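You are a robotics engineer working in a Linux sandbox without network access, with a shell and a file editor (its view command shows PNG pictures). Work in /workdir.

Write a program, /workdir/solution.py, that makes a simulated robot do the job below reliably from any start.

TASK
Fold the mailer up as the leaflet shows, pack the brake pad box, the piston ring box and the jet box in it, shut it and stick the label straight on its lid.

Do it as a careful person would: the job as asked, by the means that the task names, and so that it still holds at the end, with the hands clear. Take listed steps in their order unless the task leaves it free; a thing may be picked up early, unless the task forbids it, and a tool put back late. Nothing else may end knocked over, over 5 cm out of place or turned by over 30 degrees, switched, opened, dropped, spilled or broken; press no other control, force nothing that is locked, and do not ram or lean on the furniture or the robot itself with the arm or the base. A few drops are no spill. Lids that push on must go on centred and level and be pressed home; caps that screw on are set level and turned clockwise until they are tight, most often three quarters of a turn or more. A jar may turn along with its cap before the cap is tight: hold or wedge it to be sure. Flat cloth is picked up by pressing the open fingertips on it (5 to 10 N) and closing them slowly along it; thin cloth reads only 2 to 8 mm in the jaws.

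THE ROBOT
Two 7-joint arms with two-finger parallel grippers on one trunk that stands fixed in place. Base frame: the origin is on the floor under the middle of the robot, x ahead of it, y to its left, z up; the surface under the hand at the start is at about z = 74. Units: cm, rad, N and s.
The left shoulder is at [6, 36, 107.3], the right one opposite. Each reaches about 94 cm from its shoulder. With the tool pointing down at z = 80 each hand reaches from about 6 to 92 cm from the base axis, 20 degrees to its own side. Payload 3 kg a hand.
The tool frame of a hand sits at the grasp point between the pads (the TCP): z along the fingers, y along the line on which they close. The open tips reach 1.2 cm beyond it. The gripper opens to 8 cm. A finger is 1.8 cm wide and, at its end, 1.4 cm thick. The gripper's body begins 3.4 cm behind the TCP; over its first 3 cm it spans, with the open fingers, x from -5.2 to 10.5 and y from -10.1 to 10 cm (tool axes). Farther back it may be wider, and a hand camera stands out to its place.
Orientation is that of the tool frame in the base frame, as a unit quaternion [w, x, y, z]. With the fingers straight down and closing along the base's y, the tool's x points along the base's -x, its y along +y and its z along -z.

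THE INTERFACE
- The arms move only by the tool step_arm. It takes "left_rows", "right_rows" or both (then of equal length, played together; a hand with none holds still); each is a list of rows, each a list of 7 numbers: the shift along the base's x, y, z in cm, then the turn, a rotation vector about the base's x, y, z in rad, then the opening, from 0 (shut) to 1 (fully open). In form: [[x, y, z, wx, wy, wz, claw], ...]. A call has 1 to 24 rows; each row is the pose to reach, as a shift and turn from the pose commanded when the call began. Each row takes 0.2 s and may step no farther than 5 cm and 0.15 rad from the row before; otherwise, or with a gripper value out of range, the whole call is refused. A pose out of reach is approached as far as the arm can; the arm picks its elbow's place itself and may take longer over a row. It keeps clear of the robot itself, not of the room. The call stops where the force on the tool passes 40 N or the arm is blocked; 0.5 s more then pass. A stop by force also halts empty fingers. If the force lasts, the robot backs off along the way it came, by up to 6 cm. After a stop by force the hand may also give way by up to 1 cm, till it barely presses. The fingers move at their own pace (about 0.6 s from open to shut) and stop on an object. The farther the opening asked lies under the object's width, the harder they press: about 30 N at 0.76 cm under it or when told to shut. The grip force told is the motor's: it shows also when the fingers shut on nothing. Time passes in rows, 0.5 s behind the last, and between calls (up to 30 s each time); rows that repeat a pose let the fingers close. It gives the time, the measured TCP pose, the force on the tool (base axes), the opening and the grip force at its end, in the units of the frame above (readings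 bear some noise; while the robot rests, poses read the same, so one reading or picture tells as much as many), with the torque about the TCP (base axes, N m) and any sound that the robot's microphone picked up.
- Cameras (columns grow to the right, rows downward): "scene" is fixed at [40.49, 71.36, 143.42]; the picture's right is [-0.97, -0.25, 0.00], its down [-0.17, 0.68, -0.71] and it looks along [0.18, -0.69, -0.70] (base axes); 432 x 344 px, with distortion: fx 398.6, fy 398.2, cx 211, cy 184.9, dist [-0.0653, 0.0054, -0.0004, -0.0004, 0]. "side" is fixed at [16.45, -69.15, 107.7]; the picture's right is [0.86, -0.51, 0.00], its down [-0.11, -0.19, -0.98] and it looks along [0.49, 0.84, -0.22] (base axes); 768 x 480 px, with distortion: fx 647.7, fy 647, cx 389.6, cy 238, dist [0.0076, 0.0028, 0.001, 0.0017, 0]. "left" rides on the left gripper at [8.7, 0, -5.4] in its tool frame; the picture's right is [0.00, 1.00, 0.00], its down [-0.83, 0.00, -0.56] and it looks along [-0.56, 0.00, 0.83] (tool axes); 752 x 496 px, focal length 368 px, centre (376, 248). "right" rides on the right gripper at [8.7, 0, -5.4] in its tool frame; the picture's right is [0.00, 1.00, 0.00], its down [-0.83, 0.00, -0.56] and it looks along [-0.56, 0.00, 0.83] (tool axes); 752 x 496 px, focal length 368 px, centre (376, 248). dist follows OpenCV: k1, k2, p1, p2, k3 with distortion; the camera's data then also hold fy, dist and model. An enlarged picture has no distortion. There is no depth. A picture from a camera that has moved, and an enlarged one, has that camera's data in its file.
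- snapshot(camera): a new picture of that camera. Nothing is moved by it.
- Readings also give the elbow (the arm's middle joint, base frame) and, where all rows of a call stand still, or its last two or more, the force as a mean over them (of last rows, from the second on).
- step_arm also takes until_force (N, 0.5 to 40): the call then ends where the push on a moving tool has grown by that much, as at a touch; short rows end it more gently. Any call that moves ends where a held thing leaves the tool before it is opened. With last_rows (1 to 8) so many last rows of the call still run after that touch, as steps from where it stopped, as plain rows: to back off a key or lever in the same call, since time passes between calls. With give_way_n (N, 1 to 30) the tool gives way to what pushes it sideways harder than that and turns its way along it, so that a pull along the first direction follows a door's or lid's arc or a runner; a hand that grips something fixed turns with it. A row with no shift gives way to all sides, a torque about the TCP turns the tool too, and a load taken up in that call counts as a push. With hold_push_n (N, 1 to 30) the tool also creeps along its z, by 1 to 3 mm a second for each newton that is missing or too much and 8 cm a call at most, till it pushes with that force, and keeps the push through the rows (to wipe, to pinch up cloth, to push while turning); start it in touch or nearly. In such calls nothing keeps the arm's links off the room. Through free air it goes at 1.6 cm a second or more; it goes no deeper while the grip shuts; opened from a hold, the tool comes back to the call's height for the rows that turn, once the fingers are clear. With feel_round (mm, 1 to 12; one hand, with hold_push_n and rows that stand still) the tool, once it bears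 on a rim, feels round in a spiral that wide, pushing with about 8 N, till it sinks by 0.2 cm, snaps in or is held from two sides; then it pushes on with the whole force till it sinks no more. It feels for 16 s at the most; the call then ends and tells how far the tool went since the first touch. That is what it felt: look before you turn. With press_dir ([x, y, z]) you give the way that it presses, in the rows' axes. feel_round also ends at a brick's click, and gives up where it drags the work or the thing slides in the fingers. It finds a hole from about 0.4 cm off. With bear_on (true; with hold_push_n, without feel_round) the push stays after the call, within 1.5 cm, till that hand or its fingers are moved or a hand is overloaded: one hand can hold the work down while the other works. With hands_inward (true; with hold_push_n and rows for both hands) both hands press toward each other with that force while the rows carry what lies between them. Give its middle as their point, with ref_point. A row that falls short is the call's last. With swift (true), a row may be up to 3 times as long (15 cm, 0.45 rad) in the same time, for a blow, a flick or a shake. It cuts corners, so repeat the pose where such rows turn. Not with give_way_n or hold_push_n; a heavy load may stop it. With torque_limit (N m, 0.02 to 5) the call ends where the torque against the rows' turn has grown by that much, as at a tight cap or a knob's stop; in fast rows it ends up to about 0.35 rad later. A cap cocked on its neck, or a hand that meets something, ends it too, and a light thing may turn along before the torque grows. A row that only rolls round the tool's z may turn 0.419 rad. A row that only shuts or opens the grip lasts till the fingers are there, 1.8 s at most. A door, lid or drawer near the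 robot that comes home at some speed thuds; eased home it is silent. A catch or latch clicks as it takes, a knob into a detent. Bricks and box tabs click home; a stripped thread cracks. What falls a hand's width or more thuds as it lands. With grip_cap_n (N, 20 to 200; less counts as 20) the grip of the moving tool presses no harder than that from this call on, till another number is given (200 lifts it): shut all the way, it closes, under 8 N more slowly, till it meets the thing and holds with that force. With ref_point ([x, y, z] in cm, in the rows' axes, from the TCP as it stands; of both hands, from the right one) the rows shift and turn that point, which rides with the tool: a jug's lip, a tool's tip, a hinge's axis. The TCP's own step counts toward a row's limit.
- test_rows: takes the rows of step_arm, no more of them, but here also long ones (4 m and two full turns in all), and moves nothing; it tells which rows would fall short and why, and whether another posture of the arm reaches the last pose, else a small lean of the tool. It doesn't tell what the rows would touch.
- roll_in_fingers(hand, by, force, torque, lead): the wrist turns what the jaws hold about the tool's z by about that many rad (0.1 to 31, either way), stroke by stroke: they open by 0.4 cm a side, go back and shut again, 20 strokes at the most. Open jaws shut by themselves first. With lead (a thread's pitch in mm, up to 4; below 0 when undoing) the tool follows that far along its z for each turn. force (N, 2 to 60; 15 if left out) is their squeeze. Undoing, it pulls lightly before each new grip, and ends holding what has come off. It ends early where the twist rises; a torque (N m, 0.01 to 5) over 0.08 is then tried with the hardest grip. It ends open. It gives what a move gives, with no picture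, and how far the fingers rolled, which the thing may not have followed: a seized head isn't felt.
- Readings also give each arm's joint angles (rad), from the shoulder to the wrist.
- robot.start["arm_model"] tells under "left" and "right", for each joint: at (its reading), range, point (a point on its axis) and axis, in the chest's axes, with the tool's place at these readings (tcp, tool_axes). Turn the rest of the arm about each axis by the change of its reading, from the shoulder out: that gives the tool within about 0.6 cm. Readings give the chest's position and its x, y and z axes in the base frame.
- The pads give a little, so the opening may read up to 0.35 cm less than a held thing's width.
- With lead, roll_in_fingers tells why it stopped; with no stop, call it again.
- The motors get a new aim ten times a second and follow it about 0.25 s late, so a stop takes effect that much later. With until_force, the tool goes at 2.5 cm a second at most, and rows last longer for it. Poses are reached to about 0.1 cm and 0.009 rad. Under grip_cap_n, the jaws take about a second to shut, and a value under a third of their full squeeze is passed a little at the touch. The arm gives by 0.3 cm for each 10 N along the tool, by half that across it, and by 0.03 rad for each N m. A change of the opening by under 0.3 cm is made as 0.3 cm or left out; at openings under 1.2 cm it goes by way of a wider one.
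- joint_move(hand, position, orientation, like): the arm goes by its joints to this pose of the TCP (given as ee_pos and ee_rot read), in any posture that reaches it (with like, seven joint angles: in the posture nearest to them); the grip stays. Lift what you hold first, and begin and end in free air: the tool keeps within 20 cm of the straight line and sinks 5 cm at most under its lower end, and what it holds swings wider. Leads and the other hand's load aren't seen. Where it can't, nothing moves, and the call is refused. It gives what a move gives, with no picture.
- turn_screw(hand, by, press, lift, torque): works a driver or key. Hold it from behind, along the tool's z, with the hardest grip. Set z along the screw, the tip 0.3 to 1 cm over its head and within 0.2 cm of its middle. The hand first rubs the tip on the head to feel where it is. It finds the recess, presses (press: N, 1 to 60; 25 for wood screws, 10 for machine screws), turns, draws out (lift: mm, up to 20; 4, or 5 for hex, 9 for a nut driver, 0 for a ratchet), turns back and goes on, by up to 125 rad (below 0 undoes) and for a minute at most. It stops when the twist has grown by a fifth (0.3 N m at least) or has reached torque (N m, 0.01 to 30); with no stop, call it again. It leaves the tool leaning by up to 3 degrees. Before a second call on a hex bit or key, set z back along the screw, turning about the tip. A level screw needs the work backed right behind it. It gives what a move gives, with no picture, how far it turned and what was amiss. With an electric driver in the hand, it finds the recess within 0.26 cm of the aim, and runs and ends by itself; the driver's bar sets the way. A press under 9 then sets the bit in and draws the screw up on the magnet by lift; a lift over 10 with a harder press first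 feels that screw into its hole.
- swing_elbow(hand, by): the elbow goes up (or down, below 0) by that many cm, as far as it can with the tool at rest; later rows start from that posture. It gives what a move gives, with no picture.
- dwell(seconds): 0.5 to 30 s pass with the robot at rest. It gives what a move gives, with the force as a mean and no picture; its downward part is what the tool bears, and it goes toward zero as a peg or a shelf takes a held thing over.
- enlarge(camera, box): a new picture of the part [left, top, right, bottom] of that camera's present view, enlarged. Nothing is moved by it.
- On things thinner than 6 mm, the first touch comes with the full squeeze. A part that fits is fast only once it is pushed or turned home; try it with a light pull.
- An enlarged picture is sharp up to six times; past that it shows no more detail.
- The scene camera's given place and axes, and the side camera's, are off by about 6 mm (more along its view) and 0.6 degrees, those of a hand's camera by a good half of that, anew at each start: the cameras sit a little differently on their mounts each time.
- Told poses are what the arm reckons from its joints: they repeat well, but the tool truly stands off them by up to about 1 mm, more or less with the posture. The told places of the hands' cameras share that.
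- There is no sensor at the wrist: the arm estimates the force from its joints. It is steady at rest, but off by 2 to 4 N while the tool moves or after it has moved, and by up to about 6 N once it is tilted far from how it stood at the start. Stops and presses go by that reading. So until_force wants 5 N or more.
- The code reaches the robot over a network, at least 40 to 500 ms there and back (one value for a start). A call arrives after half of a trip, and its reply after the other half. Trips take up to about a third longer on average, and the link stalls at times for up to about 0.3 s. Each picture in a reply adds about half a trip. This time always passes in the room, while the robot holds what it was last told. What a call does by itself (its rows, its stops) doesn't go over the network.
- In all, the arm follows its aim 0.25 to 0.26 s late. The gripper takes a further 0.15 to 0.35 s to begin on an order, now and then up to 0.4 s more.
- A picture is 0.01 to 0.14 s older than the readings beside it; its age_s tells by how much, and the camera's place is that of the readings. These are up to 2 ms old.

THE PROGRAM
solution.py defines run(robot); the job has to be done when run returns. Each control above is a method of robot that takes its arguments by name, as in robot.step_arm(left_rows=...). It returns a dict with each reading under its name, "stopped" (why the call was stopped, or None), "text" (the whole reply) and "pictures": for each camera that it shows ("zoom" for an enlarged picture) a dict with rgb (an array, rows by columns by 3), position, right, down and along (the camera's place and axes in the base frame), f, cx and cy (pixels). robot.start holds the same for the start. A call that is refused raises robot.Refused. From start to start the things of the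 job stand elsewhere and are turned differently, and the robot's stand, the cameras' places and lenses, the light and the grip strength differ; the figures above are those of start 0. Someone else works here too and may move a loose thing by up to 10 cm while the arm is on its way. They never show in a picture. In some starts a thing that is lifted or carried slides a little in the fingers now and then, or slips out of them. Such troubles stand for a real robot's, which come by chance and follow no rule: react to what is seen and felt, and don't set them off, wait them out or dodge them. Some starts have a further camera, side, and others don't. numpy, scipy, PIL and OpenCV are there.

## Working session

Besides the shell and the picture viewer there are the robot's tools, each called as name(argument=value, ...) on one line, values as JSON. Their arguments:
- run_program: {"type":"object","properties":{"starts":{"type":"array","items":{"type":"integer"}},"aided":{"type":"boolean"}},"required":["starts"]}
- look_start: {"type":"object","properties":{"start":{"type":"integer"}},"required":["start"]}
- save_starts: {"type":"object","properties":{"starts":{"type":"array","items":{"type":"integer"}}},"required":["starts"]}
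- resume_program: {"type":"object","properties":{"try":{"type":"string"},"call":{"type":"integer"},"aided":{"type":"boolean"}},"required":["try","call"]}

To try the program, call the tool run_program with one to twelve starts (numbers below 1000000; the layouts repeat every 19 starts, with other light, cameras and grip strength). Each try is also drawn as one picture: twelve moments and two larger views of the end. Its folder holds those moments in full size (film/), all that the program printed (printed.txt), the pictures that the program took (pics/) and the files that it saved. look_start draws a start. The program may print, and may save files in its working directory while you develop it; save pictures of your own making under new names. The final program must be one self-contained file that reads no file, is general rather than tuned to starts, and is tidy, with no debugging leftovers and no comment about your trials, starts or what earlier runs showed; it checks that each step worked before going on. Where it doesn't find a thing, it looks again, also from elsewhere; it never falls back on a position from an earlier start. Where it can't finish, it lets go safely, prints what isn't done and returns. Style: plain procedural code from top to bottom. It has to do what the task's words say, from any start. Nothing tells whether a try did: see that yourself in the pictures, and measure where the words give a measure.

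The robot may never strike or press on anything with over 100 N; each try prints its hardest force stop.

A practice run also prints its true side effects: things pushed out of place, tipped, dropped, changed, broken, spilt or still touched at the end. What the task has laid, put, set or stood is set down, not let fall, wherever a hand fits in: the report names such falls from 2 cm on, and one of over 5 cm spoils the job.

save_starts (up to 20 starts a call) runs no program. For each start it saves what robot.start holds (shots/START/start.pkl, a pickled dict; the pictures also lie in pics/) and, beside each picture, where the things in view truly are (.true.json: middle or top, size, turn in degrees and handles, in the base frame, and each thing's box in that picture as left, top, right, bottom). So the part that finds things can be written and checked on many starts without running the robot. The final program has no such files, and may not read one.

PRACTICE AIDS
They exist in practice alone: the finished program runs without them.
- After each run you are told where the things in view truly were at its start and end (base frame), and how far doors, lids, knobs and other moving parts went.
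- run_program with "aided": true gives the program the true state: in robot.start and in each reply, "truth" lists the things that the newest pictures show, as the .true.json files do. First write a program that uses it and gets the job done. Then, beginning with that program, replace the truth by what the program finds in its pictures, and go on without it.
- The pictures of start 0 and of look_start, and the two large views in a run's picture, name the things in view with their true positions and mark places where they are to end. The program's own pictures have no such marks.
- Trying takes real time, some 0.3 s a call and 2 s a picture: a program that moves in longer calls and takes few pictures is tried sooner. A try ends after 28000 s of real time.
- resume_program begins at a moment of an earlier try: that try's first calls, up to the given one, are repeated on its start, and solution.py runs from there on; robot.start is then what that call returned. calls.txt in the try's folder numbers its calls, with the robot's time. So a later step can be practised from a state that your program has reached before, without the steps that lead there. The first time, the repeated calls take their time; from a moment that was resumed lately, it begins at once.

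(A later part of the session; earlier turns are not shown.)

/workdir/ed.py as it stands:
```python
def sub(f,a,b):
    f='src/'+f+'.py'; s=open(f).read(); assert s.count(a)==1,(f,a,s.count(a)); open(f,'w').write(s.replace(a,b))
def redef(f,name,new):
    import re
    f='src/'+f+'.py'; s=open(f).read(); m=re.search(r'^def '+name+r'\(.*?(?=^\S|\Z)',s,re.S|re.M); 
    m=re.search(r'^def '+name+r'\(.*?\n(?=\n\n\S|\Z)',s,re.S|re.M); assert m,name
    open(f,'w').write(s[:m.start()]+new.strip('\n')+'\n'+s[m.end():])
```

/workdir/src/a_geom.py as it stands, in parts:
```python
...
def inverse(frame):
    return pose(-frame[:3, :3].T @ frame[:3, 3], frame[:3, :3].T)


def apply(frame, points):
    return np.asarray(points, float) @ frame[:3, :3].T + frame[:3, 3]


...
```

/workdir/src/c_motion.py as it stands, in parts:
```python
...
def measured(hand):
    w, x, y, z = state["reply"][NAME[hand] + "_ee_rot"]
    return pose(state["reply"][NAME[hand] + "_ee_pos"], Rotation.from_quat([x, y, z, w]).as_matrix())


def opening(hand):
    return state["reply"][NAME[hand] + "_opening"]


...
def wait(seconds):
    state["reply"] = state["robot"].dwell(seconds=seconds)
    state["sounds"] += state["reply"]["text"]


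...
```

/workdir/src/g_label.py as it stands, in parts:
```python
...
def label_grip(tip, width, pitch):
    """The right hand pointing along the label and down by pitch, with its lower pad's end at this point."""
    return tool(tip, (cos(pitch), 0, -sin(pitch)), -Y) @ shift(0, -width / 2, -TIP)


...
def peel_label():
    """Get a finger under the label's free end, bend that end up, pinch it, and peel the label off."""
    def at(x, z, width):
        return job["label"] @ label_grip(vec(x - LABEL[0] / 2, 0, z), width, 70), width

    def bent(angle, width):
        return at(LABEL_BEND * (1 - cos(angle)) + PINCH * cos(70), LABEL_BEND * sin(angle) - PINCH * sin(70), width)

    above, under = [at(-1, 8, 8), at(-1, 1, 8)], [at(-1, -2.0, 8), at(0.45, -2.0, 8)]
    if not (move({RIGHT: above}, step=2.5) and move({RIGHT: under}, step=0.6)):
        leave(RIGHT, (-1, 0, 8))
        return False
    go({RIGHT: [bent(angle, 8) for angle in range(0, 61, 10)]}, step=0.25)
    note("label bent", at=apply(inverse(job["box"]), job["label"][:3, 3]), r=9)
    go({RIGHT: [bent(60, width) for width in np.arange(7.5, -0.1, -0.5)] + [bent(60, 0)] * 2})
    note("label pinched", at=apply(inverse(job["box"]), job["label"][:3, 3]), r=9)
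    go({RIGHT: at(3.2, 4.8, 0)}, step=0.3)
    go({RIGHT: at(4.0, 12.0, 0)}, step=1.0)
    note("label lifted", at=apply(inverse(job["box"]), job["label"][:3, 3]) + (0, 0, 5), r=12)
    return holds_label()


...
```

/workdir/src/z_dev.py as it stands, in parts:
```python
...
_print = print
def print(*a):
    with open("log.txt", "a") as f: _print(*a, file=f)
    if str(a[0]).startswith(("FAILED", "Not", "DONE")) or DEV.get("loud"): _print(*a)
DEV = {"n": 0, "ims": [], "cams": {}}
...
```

resume_program(try="128_start181", call=412, aided=true)

```text
start 181: the program ran to its end; ended at 1102 s after 2 calls; force stops 0; side effects: parcel label is still touched; picture: runs/135_start181/film.png
truly, at the start (base frame, cm): mailer middle [43.2, -5.6, 74.1], turned -82.0 degrees; brake pad box middle [59.4, 22.4, 74.9], turned 0.0 degrees; mailer inside top [43.6, -5.5, 74.3], turned -82.0 degrees; piston ring box middle [75.8, 19.4, 74.8], turned -114.0 degrees; jet box middle [67.3, 15.3, 74.8], turned -96.0 degrees; label middle [58.5, -30.2, 81.5], turned -100.0 degrees; label feeder middle [62.5, -30.9, 77.7], turned -100.0 degrees; mailer right back ear middle [54.3, -16.4, 74.1], turned to 0.0 degrees (shut 90.0, open 0.0); mailer right lid wing middle [63.8, -14.2, 74.1], turned to 0.0 degrees (shut 90.0, open 0.0); mailer right outer wall middle [45.0, -18.8, 74.1], turned to 0.0 degrees (shut 90.0, open 0.0); mailer right wall top middle [45.5, -22.7, 74.1], turned to 0.0 degrees (shut 90.0, open 0.0); mailer right inner wall middle [46.1, -26.5, 74.1], turned to 0.0 degrees (shut 90.0, open 0.0); mailer back wall middle [52.8, -4.2, 74.1], turned to -0.0 degrees (shut 90.0, open 0.0); mailer lid middle [62.3, -2.9, 74.1], turned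 to -0.0 degrees (shut 90.0, open 0.0); mailer right front ear middle [35.4, -19.0, 74.1], turned to -0.0 degrees (shut 90.0, open 0.0); mailer tuck flap middle [71.4, -1.7, 74.1], turned to -0.0 degrees (shut 90.0, open 0.0)
truly, at the end (base frame, cm): mailer middle [46.4, -0.1, 74.1], turned -92.0 degrees; label middle [57.8, -30.1, 83.5], turned -100.0 degrees; label feeder middle [62.5, -30.9, 77.7], turned -100.0 degrees; mailer right wall top middle [46.1, -9.6, 81.3], turned to 88.3 degrees (shut 90.0, open 0.0); mailer right outer wall middle [46.1, -9.9, 77.7], turned to 89.6 degrees (shut 90.0, open 0.0); washed float bowl middle [53.0, -50.5, 75.8], turned -90.0 degrees; mailer right inner wall middle [46.1, -9.2, 77.8], turned to 91.1 degrees (shut 90.0, open 0.0); green bowl gasket middle [64.5, -50.5, 75.6], turned -90.0 degrees; gasket rest middle [64.5, -50.5, 74.7], turned -90.0 degrees; washed carburettor body middle [40.6, -50.5, 78.1], turned -90.0 degrees; mailer back wall middle [52.5, -0.3, 77.7], turned to 90.7 degrees (shut 90.0, open 0.0); mailer lid middle [46.4, -0.1, 81.0], turned to 91.5 degrees (shut 90.0, open 0.0); mailer left wall top middle [46.6, 9.4, 81.3], turned to 88.0 degrees (shut 90.0, open 0.0); mailer tuck flap middle [40.5, 0.1, 77.6], turned to 88.1 degrees (shut 90.0, open 0.0); mailer front wall middle [40.2, 0.1, 77.7], turned to 89.4 degrees (shut 90.0, open 0.0); ring float middle [65.0, -61.5, 74.8], turned -90.0 degrees
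truly, parts that move: mailer right back ear turns from 90 (shut) to 0 (open) degrees: 0 at the start, 0 to 0 on the way, 0 at the end; mailer right lid wing turns from 90 (shut) to 0 (open) degrees: 0 at the start, 0 to 0 on the way, 0 at the end; mailer right outer wall turns from 90 (shut) to 0 (open) degrees: 0 at the start, 0 to 89.6 on the way, 89.6 at the end; mailer right wall top turns from 90 (shut) to 0 (open) degrees: 0 at the start, 0 to 88.3 on the way, 88.3 at the end; mailer right inner wall turns from 90 (shut) to 0 (open) degrees: 0 at the start, 0 to 91.1 on the way, 91.1 at the end; mailer back wall turns from 90 (shut) to 0 (open) degrees: -0 at the start, -0 to 90.7 on the way, 90.7 at the end; mailer lid turns from 90 (shut) to 0 (open) degrees: -0 at the start, -0 to 91.5 on the way, 91.5 at the end; mailer right front ear turns from 90 (shut) to 0 (open) degrees: -0 at the start, -0 to -0 on the way, -0 at the end
18 None 0.05 [0.3, -0.2, 2.1] [55.68, -29.54, 83.65] [-1.183, 0.082, -0.25] [([57.7, -30.1, 83.5], 52)]
```

```bash
cd /workdir && cat > solution.py <<'EOF'
import numpy as np, cv2
from scipy.spatial.transform import Rotation
def run(robot):
    w, x, y, z = robot.start["right_ee_rot"]
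    Y = Rotation.from_quat([x, y, z, w]).as_matrix()[:, 1]
    ims = []
    for d in (-0.25, -0.25, 0.5, 0.2, 0.2, 0.2, 0.2, -0.8):
        o = robot.step_arm(right_rows=[[*map(float, Y * d * k / 2), 0, 0, 0, 1] for k in (1, 2, 2)])
        s = robot.snapshot(camera="right")
        print(d, o["stopped"], o["right_contact_force"], o["right_ee_pos"], [(k["centre"], k.get("tilt")) for k in s.get("truth", []) if k["name"] == "label"])
        ims.append(cv2.resize(s["pictures"]["right"]["rgb"][150:470, 250:730], (300, 200)))
    cv2.imwrite("p.jpg", np.vstack([np.hstack(ims[i:i + 4]) for i in range(0, len(ims), 4)])[:, :, ::-1])
EOF
```

```text
(no output)
```

resume_program(try="128_start181", call=412, aided=true)

```text
start 181: the program ran to its end; ended at 1115 s after 16 calls; force stops 0; side effects: parcel label is still touched; picture: runs/136_start181/film.png
truly, at the start (base frame, cm): mailer middle [43.2, -5.6, 74.1], turned -82.0 degrees; brake pad box middle [59.4, 22.4, 74.9], turned 0.0 degrees; mailer inside top [43.6, -5.5, 74.3], turned -82.0 degrees; piston ring box middle [75.8, 19.4, 74.8], turned -114.0 degrees; jet box middle [67.3, 15.3, 74.8], turned -96.0 degrees; label middle [58.5, -30.2, 81.5], turned -100.0 degrees; label feeder middle [62.5, -30.9, 77.7], turned -100.0 degrees; mailer right back ear middle [54.3, -16.4, 74.1], turned to 0.0 degrees (shut 90.0, open 0.0); mailer right lid wing middle [63.8, -14.2, 74.1], turned to 0.0 degrees (shut 90.0, open 0.0); mailer right outer wall middle [45.0, -18.8, 74.1], turned to 0.0 degrees (shut 90.0, open 0.0); mailer right wall top middle [45.5, -22.7, 74.1], turned to 0.0 degrees (shut 90.0, open 0.0); mailer right inner wall middle [46.1, -26.5, 74.1], turned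 to 0.0 degrees (shut 90.0, open 0.0); mailer back wall middle [52.8, -4.2, 74.1], turned to -0.0 degrees (shut 90.0, open 0.0); mailer lid middle [62.3, -2.9, 74.1], turned to -0.0 degrees (shut 90.0, open 0.0); mailer right front ear middle [35.4, -19.0, 74.1], turned to -0.0 degrees (shut 90.0, open 0.0); mailer tuck flap middle [71.4, -1.7, 74.1], turned to -0.0 degrees (shut 90.0, open 0.0)
truly, at the end (base frame, cm): label middle [59.1, -30.3, 82.7], turned -100.0 degrees; label feeder middle [62.5, -30.9, 77.7], turned -100.0 degrees; green bowl gasket middle [64.5, -50.5, 75.6], turned -90.0 degrees; washed float bowl middle [53.0, -50.5, 75.8], turned -90.0 degrees; gasket rest middle [64.5, -50.5, 74.7], turned -90.0 degrees; mailer right wall top middle [46.1, -9.6, 81.3], turned to 88.3 degrees (shut 90.0, open 0.0); mailer right outer wall middle [46.1, -9.9, 77.7], turned to 89.6 degrees (shut 90.0, open 0.0); mailer right inner wall middle [46.1, -9.2, 77.8], turned to 91.1 degrees (shut 90.0, open 0.0); washed carburettor body middle [40.6, -50.5, 78.1], turned -90.0 degrees; mailer back wall middle [52.5, -0.3, 77.7], turned to 90.7 degrees (shut 90.0, open 0.0); mailer left wall top middle [46.6, 9.4, 81.3], turned to 88.0 degrees (shut 90.0, open 0.0); mailer lid middle [46.4, -0.1, 81.0], turned to 91.5 degrees (shut 90.0, open 0.0); ring float middle [65.0, -61.5, 74.8], turned -90.0 degrees; mailer left outer wall middle [46.6, 9.8, 77.7], turned to 89.6 degrees (shut 90.0, open 0.0); mailer left lid wing middle [46.7, 8.3, 78.4], turned to 96.9 degrees (shut 90.0, open 0.0); mailer left inner wall middle [46.6, 9.0, 77.8], turned to 91.4 degrees (shut 90.0, open 0.0)
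truly, parts that move: mailer right back ear turns from 90 (shut) to 0 (open) degrees: 0 at the start, 0 to 0 on the way, 0 at the end; mailer right lid wing turns from 90 (shut) to 0 (open) degrees: 0 at the start, 0 to 0 on the way, 0 at the end; mailer right outer wall turns from 90 (shut) to 0 (open) degrees: 0 at the start, 0 to 89.6 on the way, 89.6 at the end; mailer right wall top turns from 90 (shut) to 0 (open) degrees: 0 at the start, 0 to 88.3 on the way, 88.3 at the end; mailer right inner wall turns from 90 (shut) to 0 (open) degrees: 0 at the start, 0 to 91.1 on the way, 91.1 at the end; mailer back wall turns from 90 (shut) to 0 (open) degrees: -0 at the start, -0 to 90.7 on the way, 90.7 at the end; mailer lid turns from 90 (shut) to 0 (open) degrees: -0 at the start, -0 to 91.5 on the way, 91.5 at the end; mailer right front ear turns from 90 (shut) to 0 (open) degrees: -0 at the start, -0 to -0 on the way, -0 at the end
-0.25 None [-0.4, -1.4, 1.2] [59.64, -30.28, 85.08] [([59.2, -30.3, 82.8], 0)]
-0.25 None [-0.1, -0.8, 0.4] [59.85, -30.35, 85.22] [([59.3, -30.3, 82.9], 0)]
0.5 None [-0.4, 0.6, 0.9] [59.37, -30.3, 85.03] [([59.1, -30.3, 82.7], 0)]
0.2 None [-0.2, 0.8, 2.6] [59.21, -30.2, 85.0] [([59.0, -30.3, 82.7], 0)]
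0.2 None [-0.9, -0.2, 1.5] [59.02, -30.16, 84.89] [([58.9, -30.3, 82.6], 0)]
0.2 None [-1.0, 0.1, 0.5] [58.8, -30.17, 84.86] [([58.9, -30.3, 82.5], 0)]
0.2 None [-0.9, -0.1, 0.5] [58.69, -30.11, 84.73] [([58.8, -30.3, 82.5], 0)]
-0.8 None [0.8, -0.2, 1.1] [59.35, -30.28, 85.03] [([59.1, -30.3, 82.7], 0)]
```

```bash
cd /workdir && cat >> src/x_exp.py <<'EOF'


def pinch_test(angle=60, pause=0.0, slow=False, was=60):
    def grip(a, width):
        return label_grip(vec(LABEL_BEND * (1 - cos(a)) + PINCH * cos(70) - LABEL[0] / 2, 0, LABEL_BEND * sin(a) - PINCH * sin(70)), width, 70)
    for hand in (LEFT, RIGHT):
        aim[hand], jaws[hand] = measured(hand), min(8.0, opening(hand))
    job["label"] = aim[RIGHT] @ inverse(grip(was, 8))
    def bent(a, width): return job["label"] @ grip(a, width), width
    def tell(tag):
        s = state["robot"].snapshot(camera="right")
        _print(tag, opening(RIGHT), [(np.round(apply(inverse(job["label"]), k["centre"]), 2).tolist(), k.get("tilt"), k["yaw"]) for k in s.get("truth", []) if k["name"] == "label"])
        DEV["ims"].append(cv2.resize(s["pictures"]["right"]["rgb"][130:470, 130:640, ::-1], (330, 220))); cv2.imwrite("p.jpg", np.hstack(DEV["ims"]))
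    if pause: wait(pause)
    if angle != was: go({RIGHT: bent(angle, 8)}, step=0.25)
    go({RIGHT: [bent(angle, width) for width in np.arange(7.5, -0.1, -0.5)] + [bent(angle, 0)] * 2})
    tell("pinched")
    go({RIGHT: job["label"] @ label_grip(vec(3.2 - LABEL[0] / 2, 0, 4.8), 0, 70)}, step=0.3)
    tell("peeled")
    go({RIGHT: job["label"] @ label_grip(vec(4 - LABEL[0] / 2, 0, 12), 0, 70)}, step=1.0)
    tell("lifted")
EOF
ls runs/076_start29 | grep ck_ | grep -v "ck_[0-9]" | tr '\n' ' '; python3 build.py "pinch_test(70)" 076_start29 take_label
```

```text
ck_check_label.pkl ck_crease_back_wall.pkl ck_drag_to_edge.pkl ck_fold_back_ears.pkl ck_fold_flapLEFT.pkl ck_fold_front_ears.pkl ck_fold_wings.pkl ck_go_park2LEFT.pkl ck_go_parkLEFT.pkl ck_hold_front_wallRIGHT.pkl ck_lay_label.pkl ck_let_go_of_front_wallRIGHT.pkl ck_let_go_of_wallLEFT.pkl ck_let_go_of_wallRIGHT.pkl ck_locate_label.pkl ck_look_into_mailerLEFT.pkl ck_lower_lidLEFT.pkl ck_make_room.pkl ck_move_mailer_in.pkl ck_pack.pkl ck_press_label.pkl ck_push_lid_downLEFT.pkl ck_raise_side_wallLEFT.pkl ck_raise_side_wallRIGHT.pkl ck_release_back_wallLEFT.pkl ck_release_wingRIGHT.pkl ck_roll_side_wallLEFT.pkl ck_roll_side_wallRIGHT.pkl ck_slide_back.pkl ck_survey.pkl ck_take_front_wall.pkl ck_take_label.pkl resume 076_start29 call 445
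```

resume_program(try="128_start181", call=412, aided=true)

```text
start 181: the program ran to its end; ended at 1113 s after 8 calls; force stops 0; side effects: parcel label is still touched; picture: runs/137_start181/film.png
truly, at the start (base frame, cm): mailer middle [43.2, -5.6, 74.1], turned -82.0 degrees; brake pad box middle [59.4, 22.4, 74.9], turned 0.0 degrees; mailer inside top [43.6, -5.5, 74.3], turned -82.0 degrees; piston ring box middle [75.8, 19.4, 74.8], turned -114.0 degrees; jet box middle [67.3, 15.3, 74.8], turned -96.0 degrees; label middle [58.5, -30.2, 81.5], turned -100.0 degrees; label feeder middle [62.5, -30.9, 77.7], turned -100.0 degrees; mailer right back ear middle [54.3, -16.4, 74.1], turned to 0.0 degrees (shut 90.0, open 0.0); mailer right lid wing middle [63.8, -14.2, 74.1], turned to 0.0 degrees (shut 90.0, open 0.0); mailer right outer wall middle [45.0, -18.8, 74.1], turned to 0.0 degrees (shut 90.0, open 0.0); mailer right wall top middle [45.5, -22.7, 74.1], turned to 0.0 degrees (shut 90.0, open 0.0); mailer right inner wall middle [46.1, -26.5, 74.1], turned to 0.0 degrees (shut 90.0, open 0.0); mailer back wall middle [52.8, -4.2, 74.1], turned to -0.0 degrees (shut 90.0, open 0.0); mailer lid middle [62.3, -2.9, 74.1], turned to -0.0 degrees (shut 90.0, open 0.0); mailer right front ear middle [35.4, -19.0, 74.1], turned to -0.0 degrees (shut 90.0, open 0.0); mailer tuck flap middle [71.4, -1.7, 74.1], turned to -0.0 degrees (shut 90.0, open 0.0)
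truly, at the end (base frame, cm): mailer middle [46.4, -0.1, 74.1], turned -92.0 degrees; label middle [58.8, -30.2, 90.8], turned -100.0 degrees; label feeder middle [62.5, -30.9, 77.7], turned -100.0 degrees; mailer right wall top middle [46.1, -9.6, 81.3], turned to 88.3 degrees (shut 90.0, open 0.0); washed float bowl middle [53.0, -50.5, 75.8], turned -90.0 degrees; mailer right outer wall middle [46.1, -9.9, 77.7], turned to 89.6 degrees (shut 90.0, open 0.0); green bowl gasket middle [64.5, -50.5, 75.6], turned -90.0 degrees; mailer right inner wall middle [46.1, -9.2, 77.8], turned to 91.1 degrees (shut 90.0, open 0.0); mailer right lid wing middle [46.3, -8.2, 78.4], turned to 103.1 degrees (shut 90.0, open 0.0); gasket rest middle [64.5, -50.5, 74.7], turned -90.0 degrees; mailer left wall top middle [46.6, 9.4, 81.3], turned to 88.0 degrees (shut 90.0, open 0.0); washed carburettor body middle [40.6, -50.5, 78.1], turned -90.0 degrees; mailer back wall middle [52.5, -0.3, 77.7], turned to 90.7 degrees (shut 90.0, open 0.0); mailer lid middle [46.4, -0.1, 81.0], turned to 91.5 degrees (shut 90.0, open 0.0); mailer left outer wall middle [46.6, 9.8, 77.7], turned to 89.6 degrees (shut 90.0, open 0.0); mailer left lid wing middle [46.7, 8.3, 78.4], turned to 96.9 degrees (shut 90.0, open 0.0)
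truly, parts that move: mailer right back ear turns from 90 (shut) to 0 (open) degrees: 0 at the start, 0 to 0 on the way, 0 at the end; mailer right lid wing turns from 90 (shut) to 0 (open) degrees: 0 at the start, 0 to 103.1 on the way, 103.1 at the end; mailer right outer wall turns from 90 (shut) to 0 (open) degrees: 0 at the start, 0 to 89.6 on the way, 89.6 at the end; mailer right wall top turns from 90 (shut) to 0 (open) degrees: 0 at the start, 0 to 88.3 on the way, 88.3 at the end; mailer right inner wall turns from 90 (shut) to 0 (open) degrees: 0 at the start, 0 to 91.1 on the way, 91.1 at the end; mailer back wall turns from 90 (shut) to 0 (open) degrees: -0 at the start, -0 to 90.7 on the way, 90.7 at the end; mailer lid turns from 90 (shut) to 0 (open) degrees: -0 at the start, -0 to 91.5 on the way, 91.5 at the end; mailer right front ear turns from 90 (shut) to 0 (open) degrees: -0 at the start, -0 to -0 on the way, -0 at the end
pinched 0.05 [([0.84, -0.09, 1.45], 0, -100.0)]
peeled 0.02 [([1.04, -0.05, 3.15], 48, -100.0)]
lifted 0.02 [([0.45, -0.04, 9.35], 72, -100.0)]
DONE 453
```

```bash
cd /workdir && python3 build.py "pinch_test(76,1.3)" 076_start29 take_label
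```

```text
resume 076_start29 call 445
```

resume_program(try="128_start181", call=412, aided=true)

```text
start 181: the program ran to its end; ended at 1115 s after 9 calls; force stops 0; side effects: parcel label is still touched; picture: runs/138_start181/film.png
truly, at the start (base frame, cm): mailer middle [43.2, -5.6, 74.1], turned -82.0 degrees; brake pad box middle [59.4, 22.4, 74.9], turned 0.0 degrees; mailer inside top [43.6, -5.5, 74.3], turned -82.0 degrees; piston ring box middle [75.8, 19.4, 74.8], turned -114.0 degrees; jet box middle [67.3, 15.3, 74.8], turned -96.0 degrees; label middle [58.5, -30.2, 81.5], turned -100.0 degrees; label feeder middle [62.5, -30.9, 77.7], turned -100.0 degrees; mailer right back ear middle [54.3, -16.4, 74.1], turned to 0.0 degrees (shut 90.0, open 0.0); mailer right lid wing middle [63.8, -14.2, 74.1], turned to 0.0 degrees (shut 90.0, open 0.0); mailer right outer wall middle [45.0, -18.8, 74.1], turned to 0.0 degrees (shut 90.0, open 0.0); mailer right wall top middle [45.5, -22.7, 74.1], turned to 0.0 degrees (shut 90.0, open 0.0); mailer right inner wall middle [46.1, -26.5, 74.1], turned to 0.0 degrees (shut 90.0, open 0.0); mailer back wall middle [52.8, -4.2, 74.1], turned to -0.0 degrees (shut 90.0, open 0.0); mailer lid middle [62.3, -2.9, 74.1], turned to -0.0 degrees (shut 90.0, open 0.0); mailer right front ear middle [35.4, -19.0, 74.1], turned to -0.0 degrees (shut 90.0, open 0.0); mailer tuck flap middle [71.4, -1.7, 74.1], turned to -0.0 degrees (shut 90.0, open 0.0)
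truly, at the end (base frame, cm): mailer middle [46.4, -0.1, 74.1], turned -92.0 degrees; label middle [58.9, -30.3, 90.7], turned -100.0 degrees; label feeder middle [62.5, -30.9, 77.7], turned -100.0 degrees; mailer right wall top middle [46.1, -9.6, 81.3], turned to 88.3 degrees (shut 90.0, open 0.0); washed float bowl middle [53.0, -50.5, 75.8], turned -90.0 degrees; mailer right outer wall middle [46.1, -9.9, 77.7], turned to 89.6 degrees (shut 90.0, open 0.0); green bowl gasket middle [64.5, -50.5, 75.6], turned -90.0 degrees; mailer right inner wall middle [46.1, -9.2, 77.8], turned to 91.1 degrees (shut 90.0, open 0.0); mailer right lid wing middle [46.3, -8.2, 78.4], turned to 103.1 degrees (shut 90.0, open 0.0); gasket rest middle [64.5, -50.5, 74.7], turned -90.0 degrees; mailer left wall top middle [46.6, 9.4, 81.3], turned to 88.0 degrees (shut 90.0, open 0.0); washed carburettor body middle [40.6, -50.5, 78.1], turned -90.0 degrees; mailer back wall middle [52.5, -0.3, 77.7], turned to 90.7 degrees (shut 90.0, open 0.0); mailer lid middle [46.4, -0.1, 81.0], turned to 91.5 degrees (shut 90.0, open 0.0); mailer left outer wall middle [46.6, 9.8, 77.7], turned to 89.6 degrees (shut 90.0, open 0.0); mailer left lid wing middle [46.7, 8.3, 78.4], turned to 96.9 degrees (shut 90.0, open 0.0)
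truly, parts that move: mailer right back ear turns from 90 (shut) to 0 (open) degrees: 0 at the start, 0 to 0 on the way, 0 at the end; mailer right lid wing turns from 90 (shut) to 0 (open) degrees: 0 at the start, 0 to 103.1 on the way, 103.1 at the end; mailer right outer wall turns from 90 (shut) to 0 (open) degrees: 0 at the start, 0 to 89.6 on the way, 89.6 at the end; mailer right wall top turns from 90 (shut) to 0 (open) degrees: 0 at the start, 0 to 88.3 on the way, 88.3 at the end; mailer right inner wall turns from 90 (shut) to 0 (open) degrees: 0 at the start, 0 to 91.1 on the way, 91.1 at the end; mailer back wall turns from 90 (shut) to 0 (open) degrees: -0 at the start, -0 to 90.7 on the way, 90.7 at the end; mailer lid turns from 90 (shut) to 0 (open) degrees: -0 at the start, -0 to 91.5 on the way, 91.5 at the end; mailer right front ear turns from 90 (shut) to 0 (open) degrees: -0 at the start, -0 to -0 on the way, -0 at the end
pinched 0.05 [([1.26, -0.12, 1.45], 0, -101.0)]
peeled 0.05 [([1.18, -0.23, 3.15], 46, -100.0)]
lifted 0.05 [([0.56, -0.12, 9.25], 72, -100.0)]
DONE 454
```

```bash
cd /workdir && python3 build.py "pinch_test(65,0.7)" 076_start29 take_label
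```

```text
resume 076_start29 call 445
```

resume_program(try="128_start181", call=412, aided=true)

```text
start 181: the program ran to its end; ended at 1114 s after 9 calls; force stops 0; side effects: parcel label is still touched; picture: runs/139_start181/film.png
truly, at the start (base frame, cm): mailer middle [43.2, -5.6, 74.1], turned -82.0 degrees; brake pad box middle [59.4, 22.4, 74.9], turned 0.0 degrees; mailer inside top [43.6, -5.5, 74.3], turned -82.0 degrees; piston ring box middle [75.8, 19.4, 74.8], turned -114.0 degrees; jet box middle [67.3, 15.3, 74.8], turned -96.0 degrees; label middle [58.5, -30.2, 81.5], turned -100.0 degrees; label feeder middle [62.5, -30.9, 77.7], turned -100.0 degrees; mailer right back ear middle [54.3, -16.4, 74.1], turned to 0.0 degrees (shut 90.0, open 0.0); mailer right lid wing middle [63.8, -14.2, 74.1], turned to 0.0 degrees (shut 90.0, open 0.0); mailer right outer wall middle [45.0, -18.8, 74.1], turned to 0.0 degrees (shut 90.0, open 0.0); mailer right wall top middle [45.5, -22.7, 74.1], turned to 0.0 degrees (shut 90.0, open 0.0); mailer right inner wall middle [46.1, -26.5, 74.1], turned to 0.0 degrees (shut 90.0, open 0.0); mailer back wall middle [52.8, -4.2, 74.1], turned to -0.0 degrees (shut 90.0, open 0.0); mailer lid middle [62.3, -2.9, 74.1], turned to -0.0 degrees (shut 90.0, open 0.0); mailer right front ear middle [35.4, -19.0, 74.1], turned to -0.0 degrees (shut 90.0, open 0.0); mailer tuck flap middle [71.4, -1.7, 74.1], turned to -0.0 degrees (shut 90.0, open 0.0)
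truly, at the end (base frame, cm): mailer middle [46.4, -0.1, 74.1], turned -92.0 degrees; label middle [58.8, -30.3, 90.9], turned -100.0 degrees; label feeder middle [62.5, -30.9, 77.7], turned -100.0 degrees; mailer right wall top middle [46.1, -9.6, 81.3], turned to 88.3 degrees (shut 90.0, open 0.0); washed float bowl middle [53.0, -50.5, 75.8], turned -90.0 degrees; mailer right outer wall middle [46.1, -9.9, 77.7], turned to 89.6 degrees (shut 90.0, open 0.0); green bowl gasket middle [64.5, -50.5, 75.6], turned -90.0 degrees; mailer right inner wall middle [46.1, -9.2, 77.8], turned to 91.1 degrees (shut 90.0, open 0.0); mailer right lid wing middle [46.3, -8.2, 78.4], turned to 103.1 degrees (shut 90.0, open 0.0); gasket rest middle [64.5, -50.5, 74.7], turned -90.0 degrees; mailer left wall top middle [46.6, 9.4, 81.3], turned to 88.0 degrees (shut 90.0, open 0.0); washed carburettor body middle [40.6, -50.5, 78.1], turned -90.0 degrees; mailer back wall middle [52.5, -0.3, 77.7], turned to 90.7 degrees (shut 90.0, open 0.0); mailer lid middle [46.4, -0.1, 81.0], turned to 91.5 degrees (shut 90.0, open 0.0); mailer left outer wall middle [46.6, 9.8, 77.7], turned to 89.6 degrees (shut 90.0, open 0.0); mailer left lid wing middle [46.7, 8.3, 78.4], turned to 96.9 degrees (shut 90.0, open 0.0)
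truly, parts that move: mailer right back ear turns from 90 (shut) to 0 (open) degrees: 0 at the start, 0 to 0 on the way, 0 at the end; mailer right lid wing turns from 90 (shut) to 0 (open) degrees: 0 at the start, 0 to 103.1 on the way, 103.1 at the end; mailer right outer wall turns from 90 (shut) to 0 (open) degrees: 0 at the start, 0 to 89.6 on the way, 89.6 at the end; mailer right wall top turns from 90 (shut) to 0 (open) degrees: 0 at the start, 0 to 88.3 on the way, 88.3 at the end; mailer right inner wall turns from 90 (shut) to 0 (open) degrees: 0 at the start, 0 to 91.1 on the way, 91.1 at the end; mailer back wall turns from 90 (shut) to 0 (open) degrees: -0 at the start, -0 to 90.7 on the way, 90.7 at the end; mailer lid turns from 90 (shut) to 0 (open) degrees: -0 at the start, -0 to 91.5 on the way, 91.5 at the end; mailer right front ear turns from 90 (shut) to 0 (open) degrees: -0 at the start, -0 to -0 on the way, -0 at the end
pinched 0.05 [([0.65, -0.13, 1.45], 0, -100.0)]
peeled 0.05 [([0.96, -0.16, 3.15], 48, -100.0)]
lifted 0.05 [([0.56, -0.12, 9.45], 72, -100.0)]
DONE 454
```

```bash
cd /workdir && python3 build.py "pinch_test(58,2.1)" 076_start29 take_label
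```

```text
resume 076_start29 call 445
```

resume_program(try="128_start181", call=412, aided=true)

```text
start 181: the program ran to its end; ended at 1117 s after 9 calls; force stops 0; side effects: parcel label is still touched; picture: runs/140_start181/film.png
truly, at the start (base frame, cm): mailer middle [43.2, -5.6, 74.1], turned -82.0 degrees; brake pad box middle [59.4, 22.4, 74.9], turned 0.0 degrees; mailer inside top [43.6, -5.5, 74.3], turned -82.0 degrees; piston ring box middle [75.8, 19.4, 74.8], turned -114.0 degrees; jet box middle [67.3, 15.3, 74.8], turned -96.0 degrees; label middle [58.5, -30.2, 81.5], turned -100.0 degrees; label feeder middle [62.5, -30.9, 77.7], turned -100.0 degrees; mailer right back ear middle [54.3, -16.4, 74.1], turned to 0.0 degrees (shut 90.0, open 0.0); mailer right lid wing middle [63.8, -14.2, 74.1], turned to 0.0 degrees (shut 90.0, open 0.0); mailer right outer wall middle [45.0, -18.8, 74.1], turned to 0.0 degrees (shut 90.0, open 0.0); mailer right wall top middle [45.5, -22.7, 74.1], turned to 0.0 degrees (shut 90.0, open 0.0); mailer right inner wall middle [46.1, -26.5, 74.1], turned to 0.0 degrees (shut 90.0, open 0.0); mailer back wall middle [52.8, -4.2, 74.1], turned to -0.0 degrees (shut 90.0, open 0.0); mailer lid middle [62.3, -2.9, 74.1], turned to -0.0 degrees (shut 90.0, open 0.0); mailer right front ear middle [35.4, -19.0, 74.1], turned to -0.0 degrees (shut 90.0, open 0.0); mailer tuck flap middle [71.4, -1.7, 74.1], turned to -0.0 degrees (shut 90.0, open 0.0)
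truly, at the end (base frame, cm): mailer middle [46.4, -0.1, 74.1], turned -92.0 degrees; label middle [58.8, -30.4, 90.9], turned -100.0 degrees; label feeder middle [62.5, -30.9, 77.7], turned -100.0 degrees; mailer right wall top middle [46.1, -9.6, 81.3], turned to 88.3 degrees (shut 90.0, open 0.0); washed float bowl middle [53.0, -50.5, 75.8], turned -90.0 degrees; mailer right outer wall middle [46.1, -9.9, 77.7], turned to 89.6 degrees (shut 90.0, open 0.0); green bowl gasket middle [64.5, -50.5, 75.6], turned -90.0 degrees; mailer right inner wall middle [46.1, -9.2, 77.8], turned to 91.1 degrees (shut 90.0, open 0.0); gasket rest middle [64.5, -50.5, 74.7], turned -90.0 degrees; mailer right lid wing middle [46.3, -8.2, 78.4], turned to 103.1 degrees (shut 90.0, open 0.0); mailer left wall top middle [46.6, 9.4, 81.3], turned to 88.0 degrees (shut 90.0, open 0.0); washed carburettor body middle [40.6, -50.5, 78.1], turned -90.0 degrees; mailer back wall middle [52.5, -0.3, 77.7], turned to 90.7 degrees (shut 90.0, open 0.0); mailer lid middle [46.4, -0.1, 81.0], turned to 91.5 degrees (shut 90.0, open 0.0); mailer left outer wall middle [46.6, 9.8, 77.7], turned to 89.6 degrees (shut 90.0, open 0.0); mailer left lid wing middle [46.7, 8.3, 78.4], turned to 96.9 degrees (shut 90.0, open 0.0)
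truly, parts that move: mailer right back ear turns from 90 (shut) to 0 (open) degrees: 0 at the start, 0 to 0 on the way, 0 at the end; mailer right lid wing turns from 90 (shut) to 0 (open) degrees: 0 at the start, 0 to 103.1 on the way, 103.1 at the end; mailer right outer wall turns from 90 (shut) to 0 (open) degrees: 0 at the start, 0 to 89.6 on the way, 89.6 at the end; mailer right wall top turns from 90 (shut) to 0 (open) degrees: 0 at the start, 0 to 88.3 on the way, 88.3 at the end; mailer right inner wall turns from 90 (shut) to 0 (open) degrees: 0 at the start, 0 to 91.1 on the way, 91.1 at the end; mailer back wall turns from 90 (shut) to 0 (open) degrees: -0 at the start, -0 to 90.7 on the way, 90.7 at the end; mailer lid turns from 90 (shut) to 0 (open) degrees: -0 at the start, -0 to 91.5 on the way, 91.5 at the end; mailer right front ear turns from 90 (shut) to 0 (open) degrees: -0 at the start, -0 to -0 on the way, -0 at the end
pinched 0.02 [([0.14, -0.12, 1.25], 23, -100.0)]
peeled 0.02 [([0.95, -0.07, 3.25], 48, -100.0)]
lifted 0.02 [([0.58, -0.22, 9.45], 72, -100.0)]
DONE 454
```

```bash
cd /workdir && cat > /tmp/e.py <<'EOF'
exec(open('ed.py').read())
sub('g_label','for angle in range(0, 61, 10)]','for angle in range(0, 71, 10)]')
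sub('g_label','[bent(60, width) for width in np.arange(7.5, -0.1, -0.5)] + [bent(60, 0)] * 2','[bent(70, width) for width in np.arange(7.5, -0.1, -0.5)] + [bent(70, 0)] * 2')
sub('g_label','bend that end up, pinch it, and peel the label off.','bend that end up in line with the pads, pinch it, and peel the label off.')
EOF
python3 /tmp/e.py; grep -n "Get a finger" src/g_label.py | awk '{print length}'; ls runs/128_start185; grep -v "step_arm$\|snapshot$\|dwell$" runs/128_start185/calls.txt | head; cat runs/128_start185/printed.txt; cat endpics.py; python3 endpics.py 128
```

```text
127
calls.txt
film
film.png
pics
printed.txt
solution.py
78 190.7 s joint_move
131 324.6 s joint_move
250 654.6 s joint_move
The mailer is folded, packed, shut and labelled.
import sys,glob; sys.path.insert(0,'/workdir')
from mont import *
ims=[]
for d in sorted(glob.glob('runs/%s_start*'%sys.argv[1])):
    f=sorted(glob.glob(d+'/pics/*_left.png'))[-1]
    im=cv2.imread(f)[20:330,150:620].copy(); cv2.putText(im,d[9:],(5,25),0,0.9,(0,255,255),2); ims.append(im)
cv2.imwrite('v/a.png',mont(ims,4,400))
```

View /workdir/v/a.png

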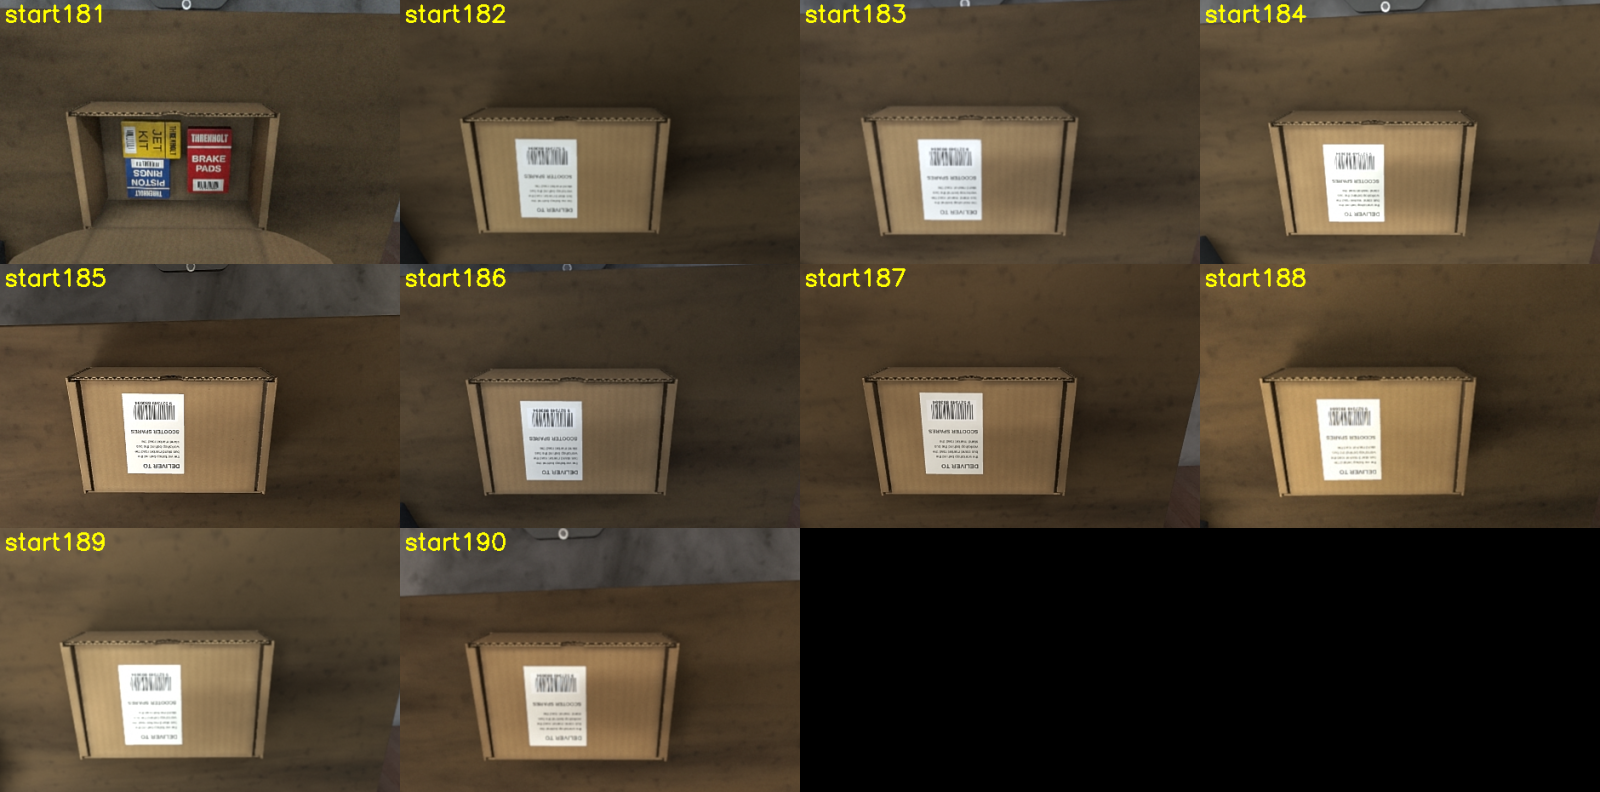

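```bash
cd /workdir && cat t_leaf3.py | head -30; ls v | head -40; python3 - <<'EOF'
import cv2, numpy as np
im=cv2.imread('runs/133_start181/p.jpg')[:200,940:1240]
cv2.imwrite('v/b.png',cv2.resize(im,None,fx=3,fy=3,interpolation=cv2.INTER_CUBIC))
EOF
```

```text
import pickle
exec(''.join(open('src/'+f).read() for f in ('a_geom.py','b_vision.py','b_vision2.py')))
ims=[]
for s in range(19):
    v=make_view(LEFT,pickle.load(open(f'shots/{s}/start.pkl','rb'))['pictures']['left'])
    r,g,b=colours(v,wood_colour(v)); im=v['rgb'][:330].copy(); m=((r+g<-0.2)&(b>0.6))[:330]
    im[m]=im[m]*0.5+(0,127,0)
    ims.append(cv2.resize(im[:,:,::-1].astype(np.uint8),(376,165),interpolation=cv2.INTER_AREA))
ims.append(ims[0]*0)
cv2.imwrite('v/leaf.jpg',np.vstack([np.hstack(ims[i:i+4]) for i in range(0,20,4)]))
a.jpg
a.png
all_left.png
all_right.png
all_scene.png
all_side.png
bv.jpg
corner.pkl
f.jpg
f.png
h.png
leaf.jpg
m.jpg
o.png
sc.jpg
views0.jpg
views9.jpg
```

View /workdir/v/b.png

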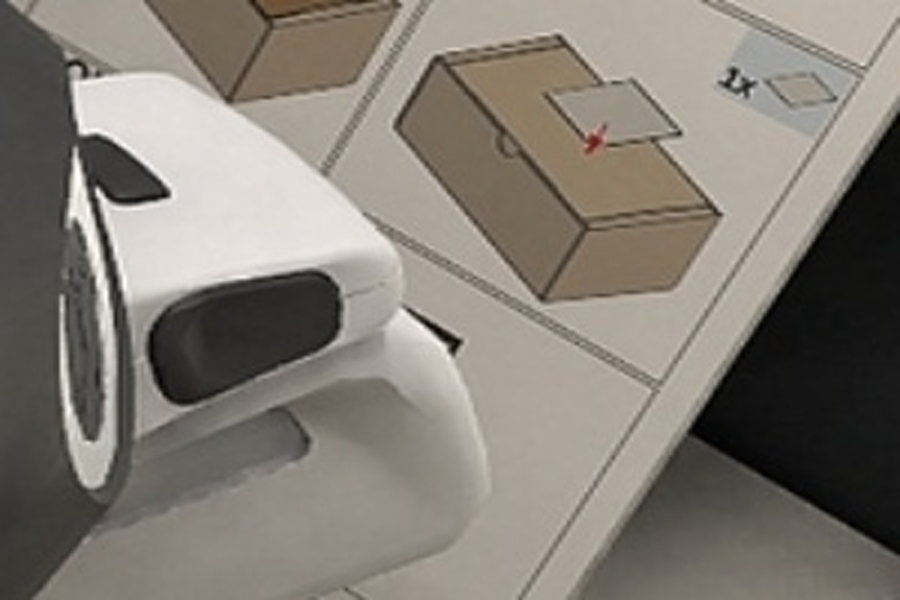

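```bash
cd /workdir && ls runs/128_start181/film | head -20; python3 - <<'EOF'
import cv2, numpy as np
a=cv2.imread('runs/129_start181/p.jpg')[:200,940:1240]
b=cv2.imread('runs/128_start181/film.png')[720:900,830:970]
cv2.imwrite('v/b.png',np.hstack([cv2.resize(a,(750,500),interpolation=cv2.INTER_CUBIC),cv2.resize(b,(390,500),interpolation=cv2.INTER_CUBIC)]))
EOF
```

```text
00_0s.png
01_40s.png
02_75s.png
03_120s.png
04_201s.png
05_278s.png
06_394s.png
07_546s.png
08_758s.png
09_890s.png
10_1044s.png
11_1178s.png
```

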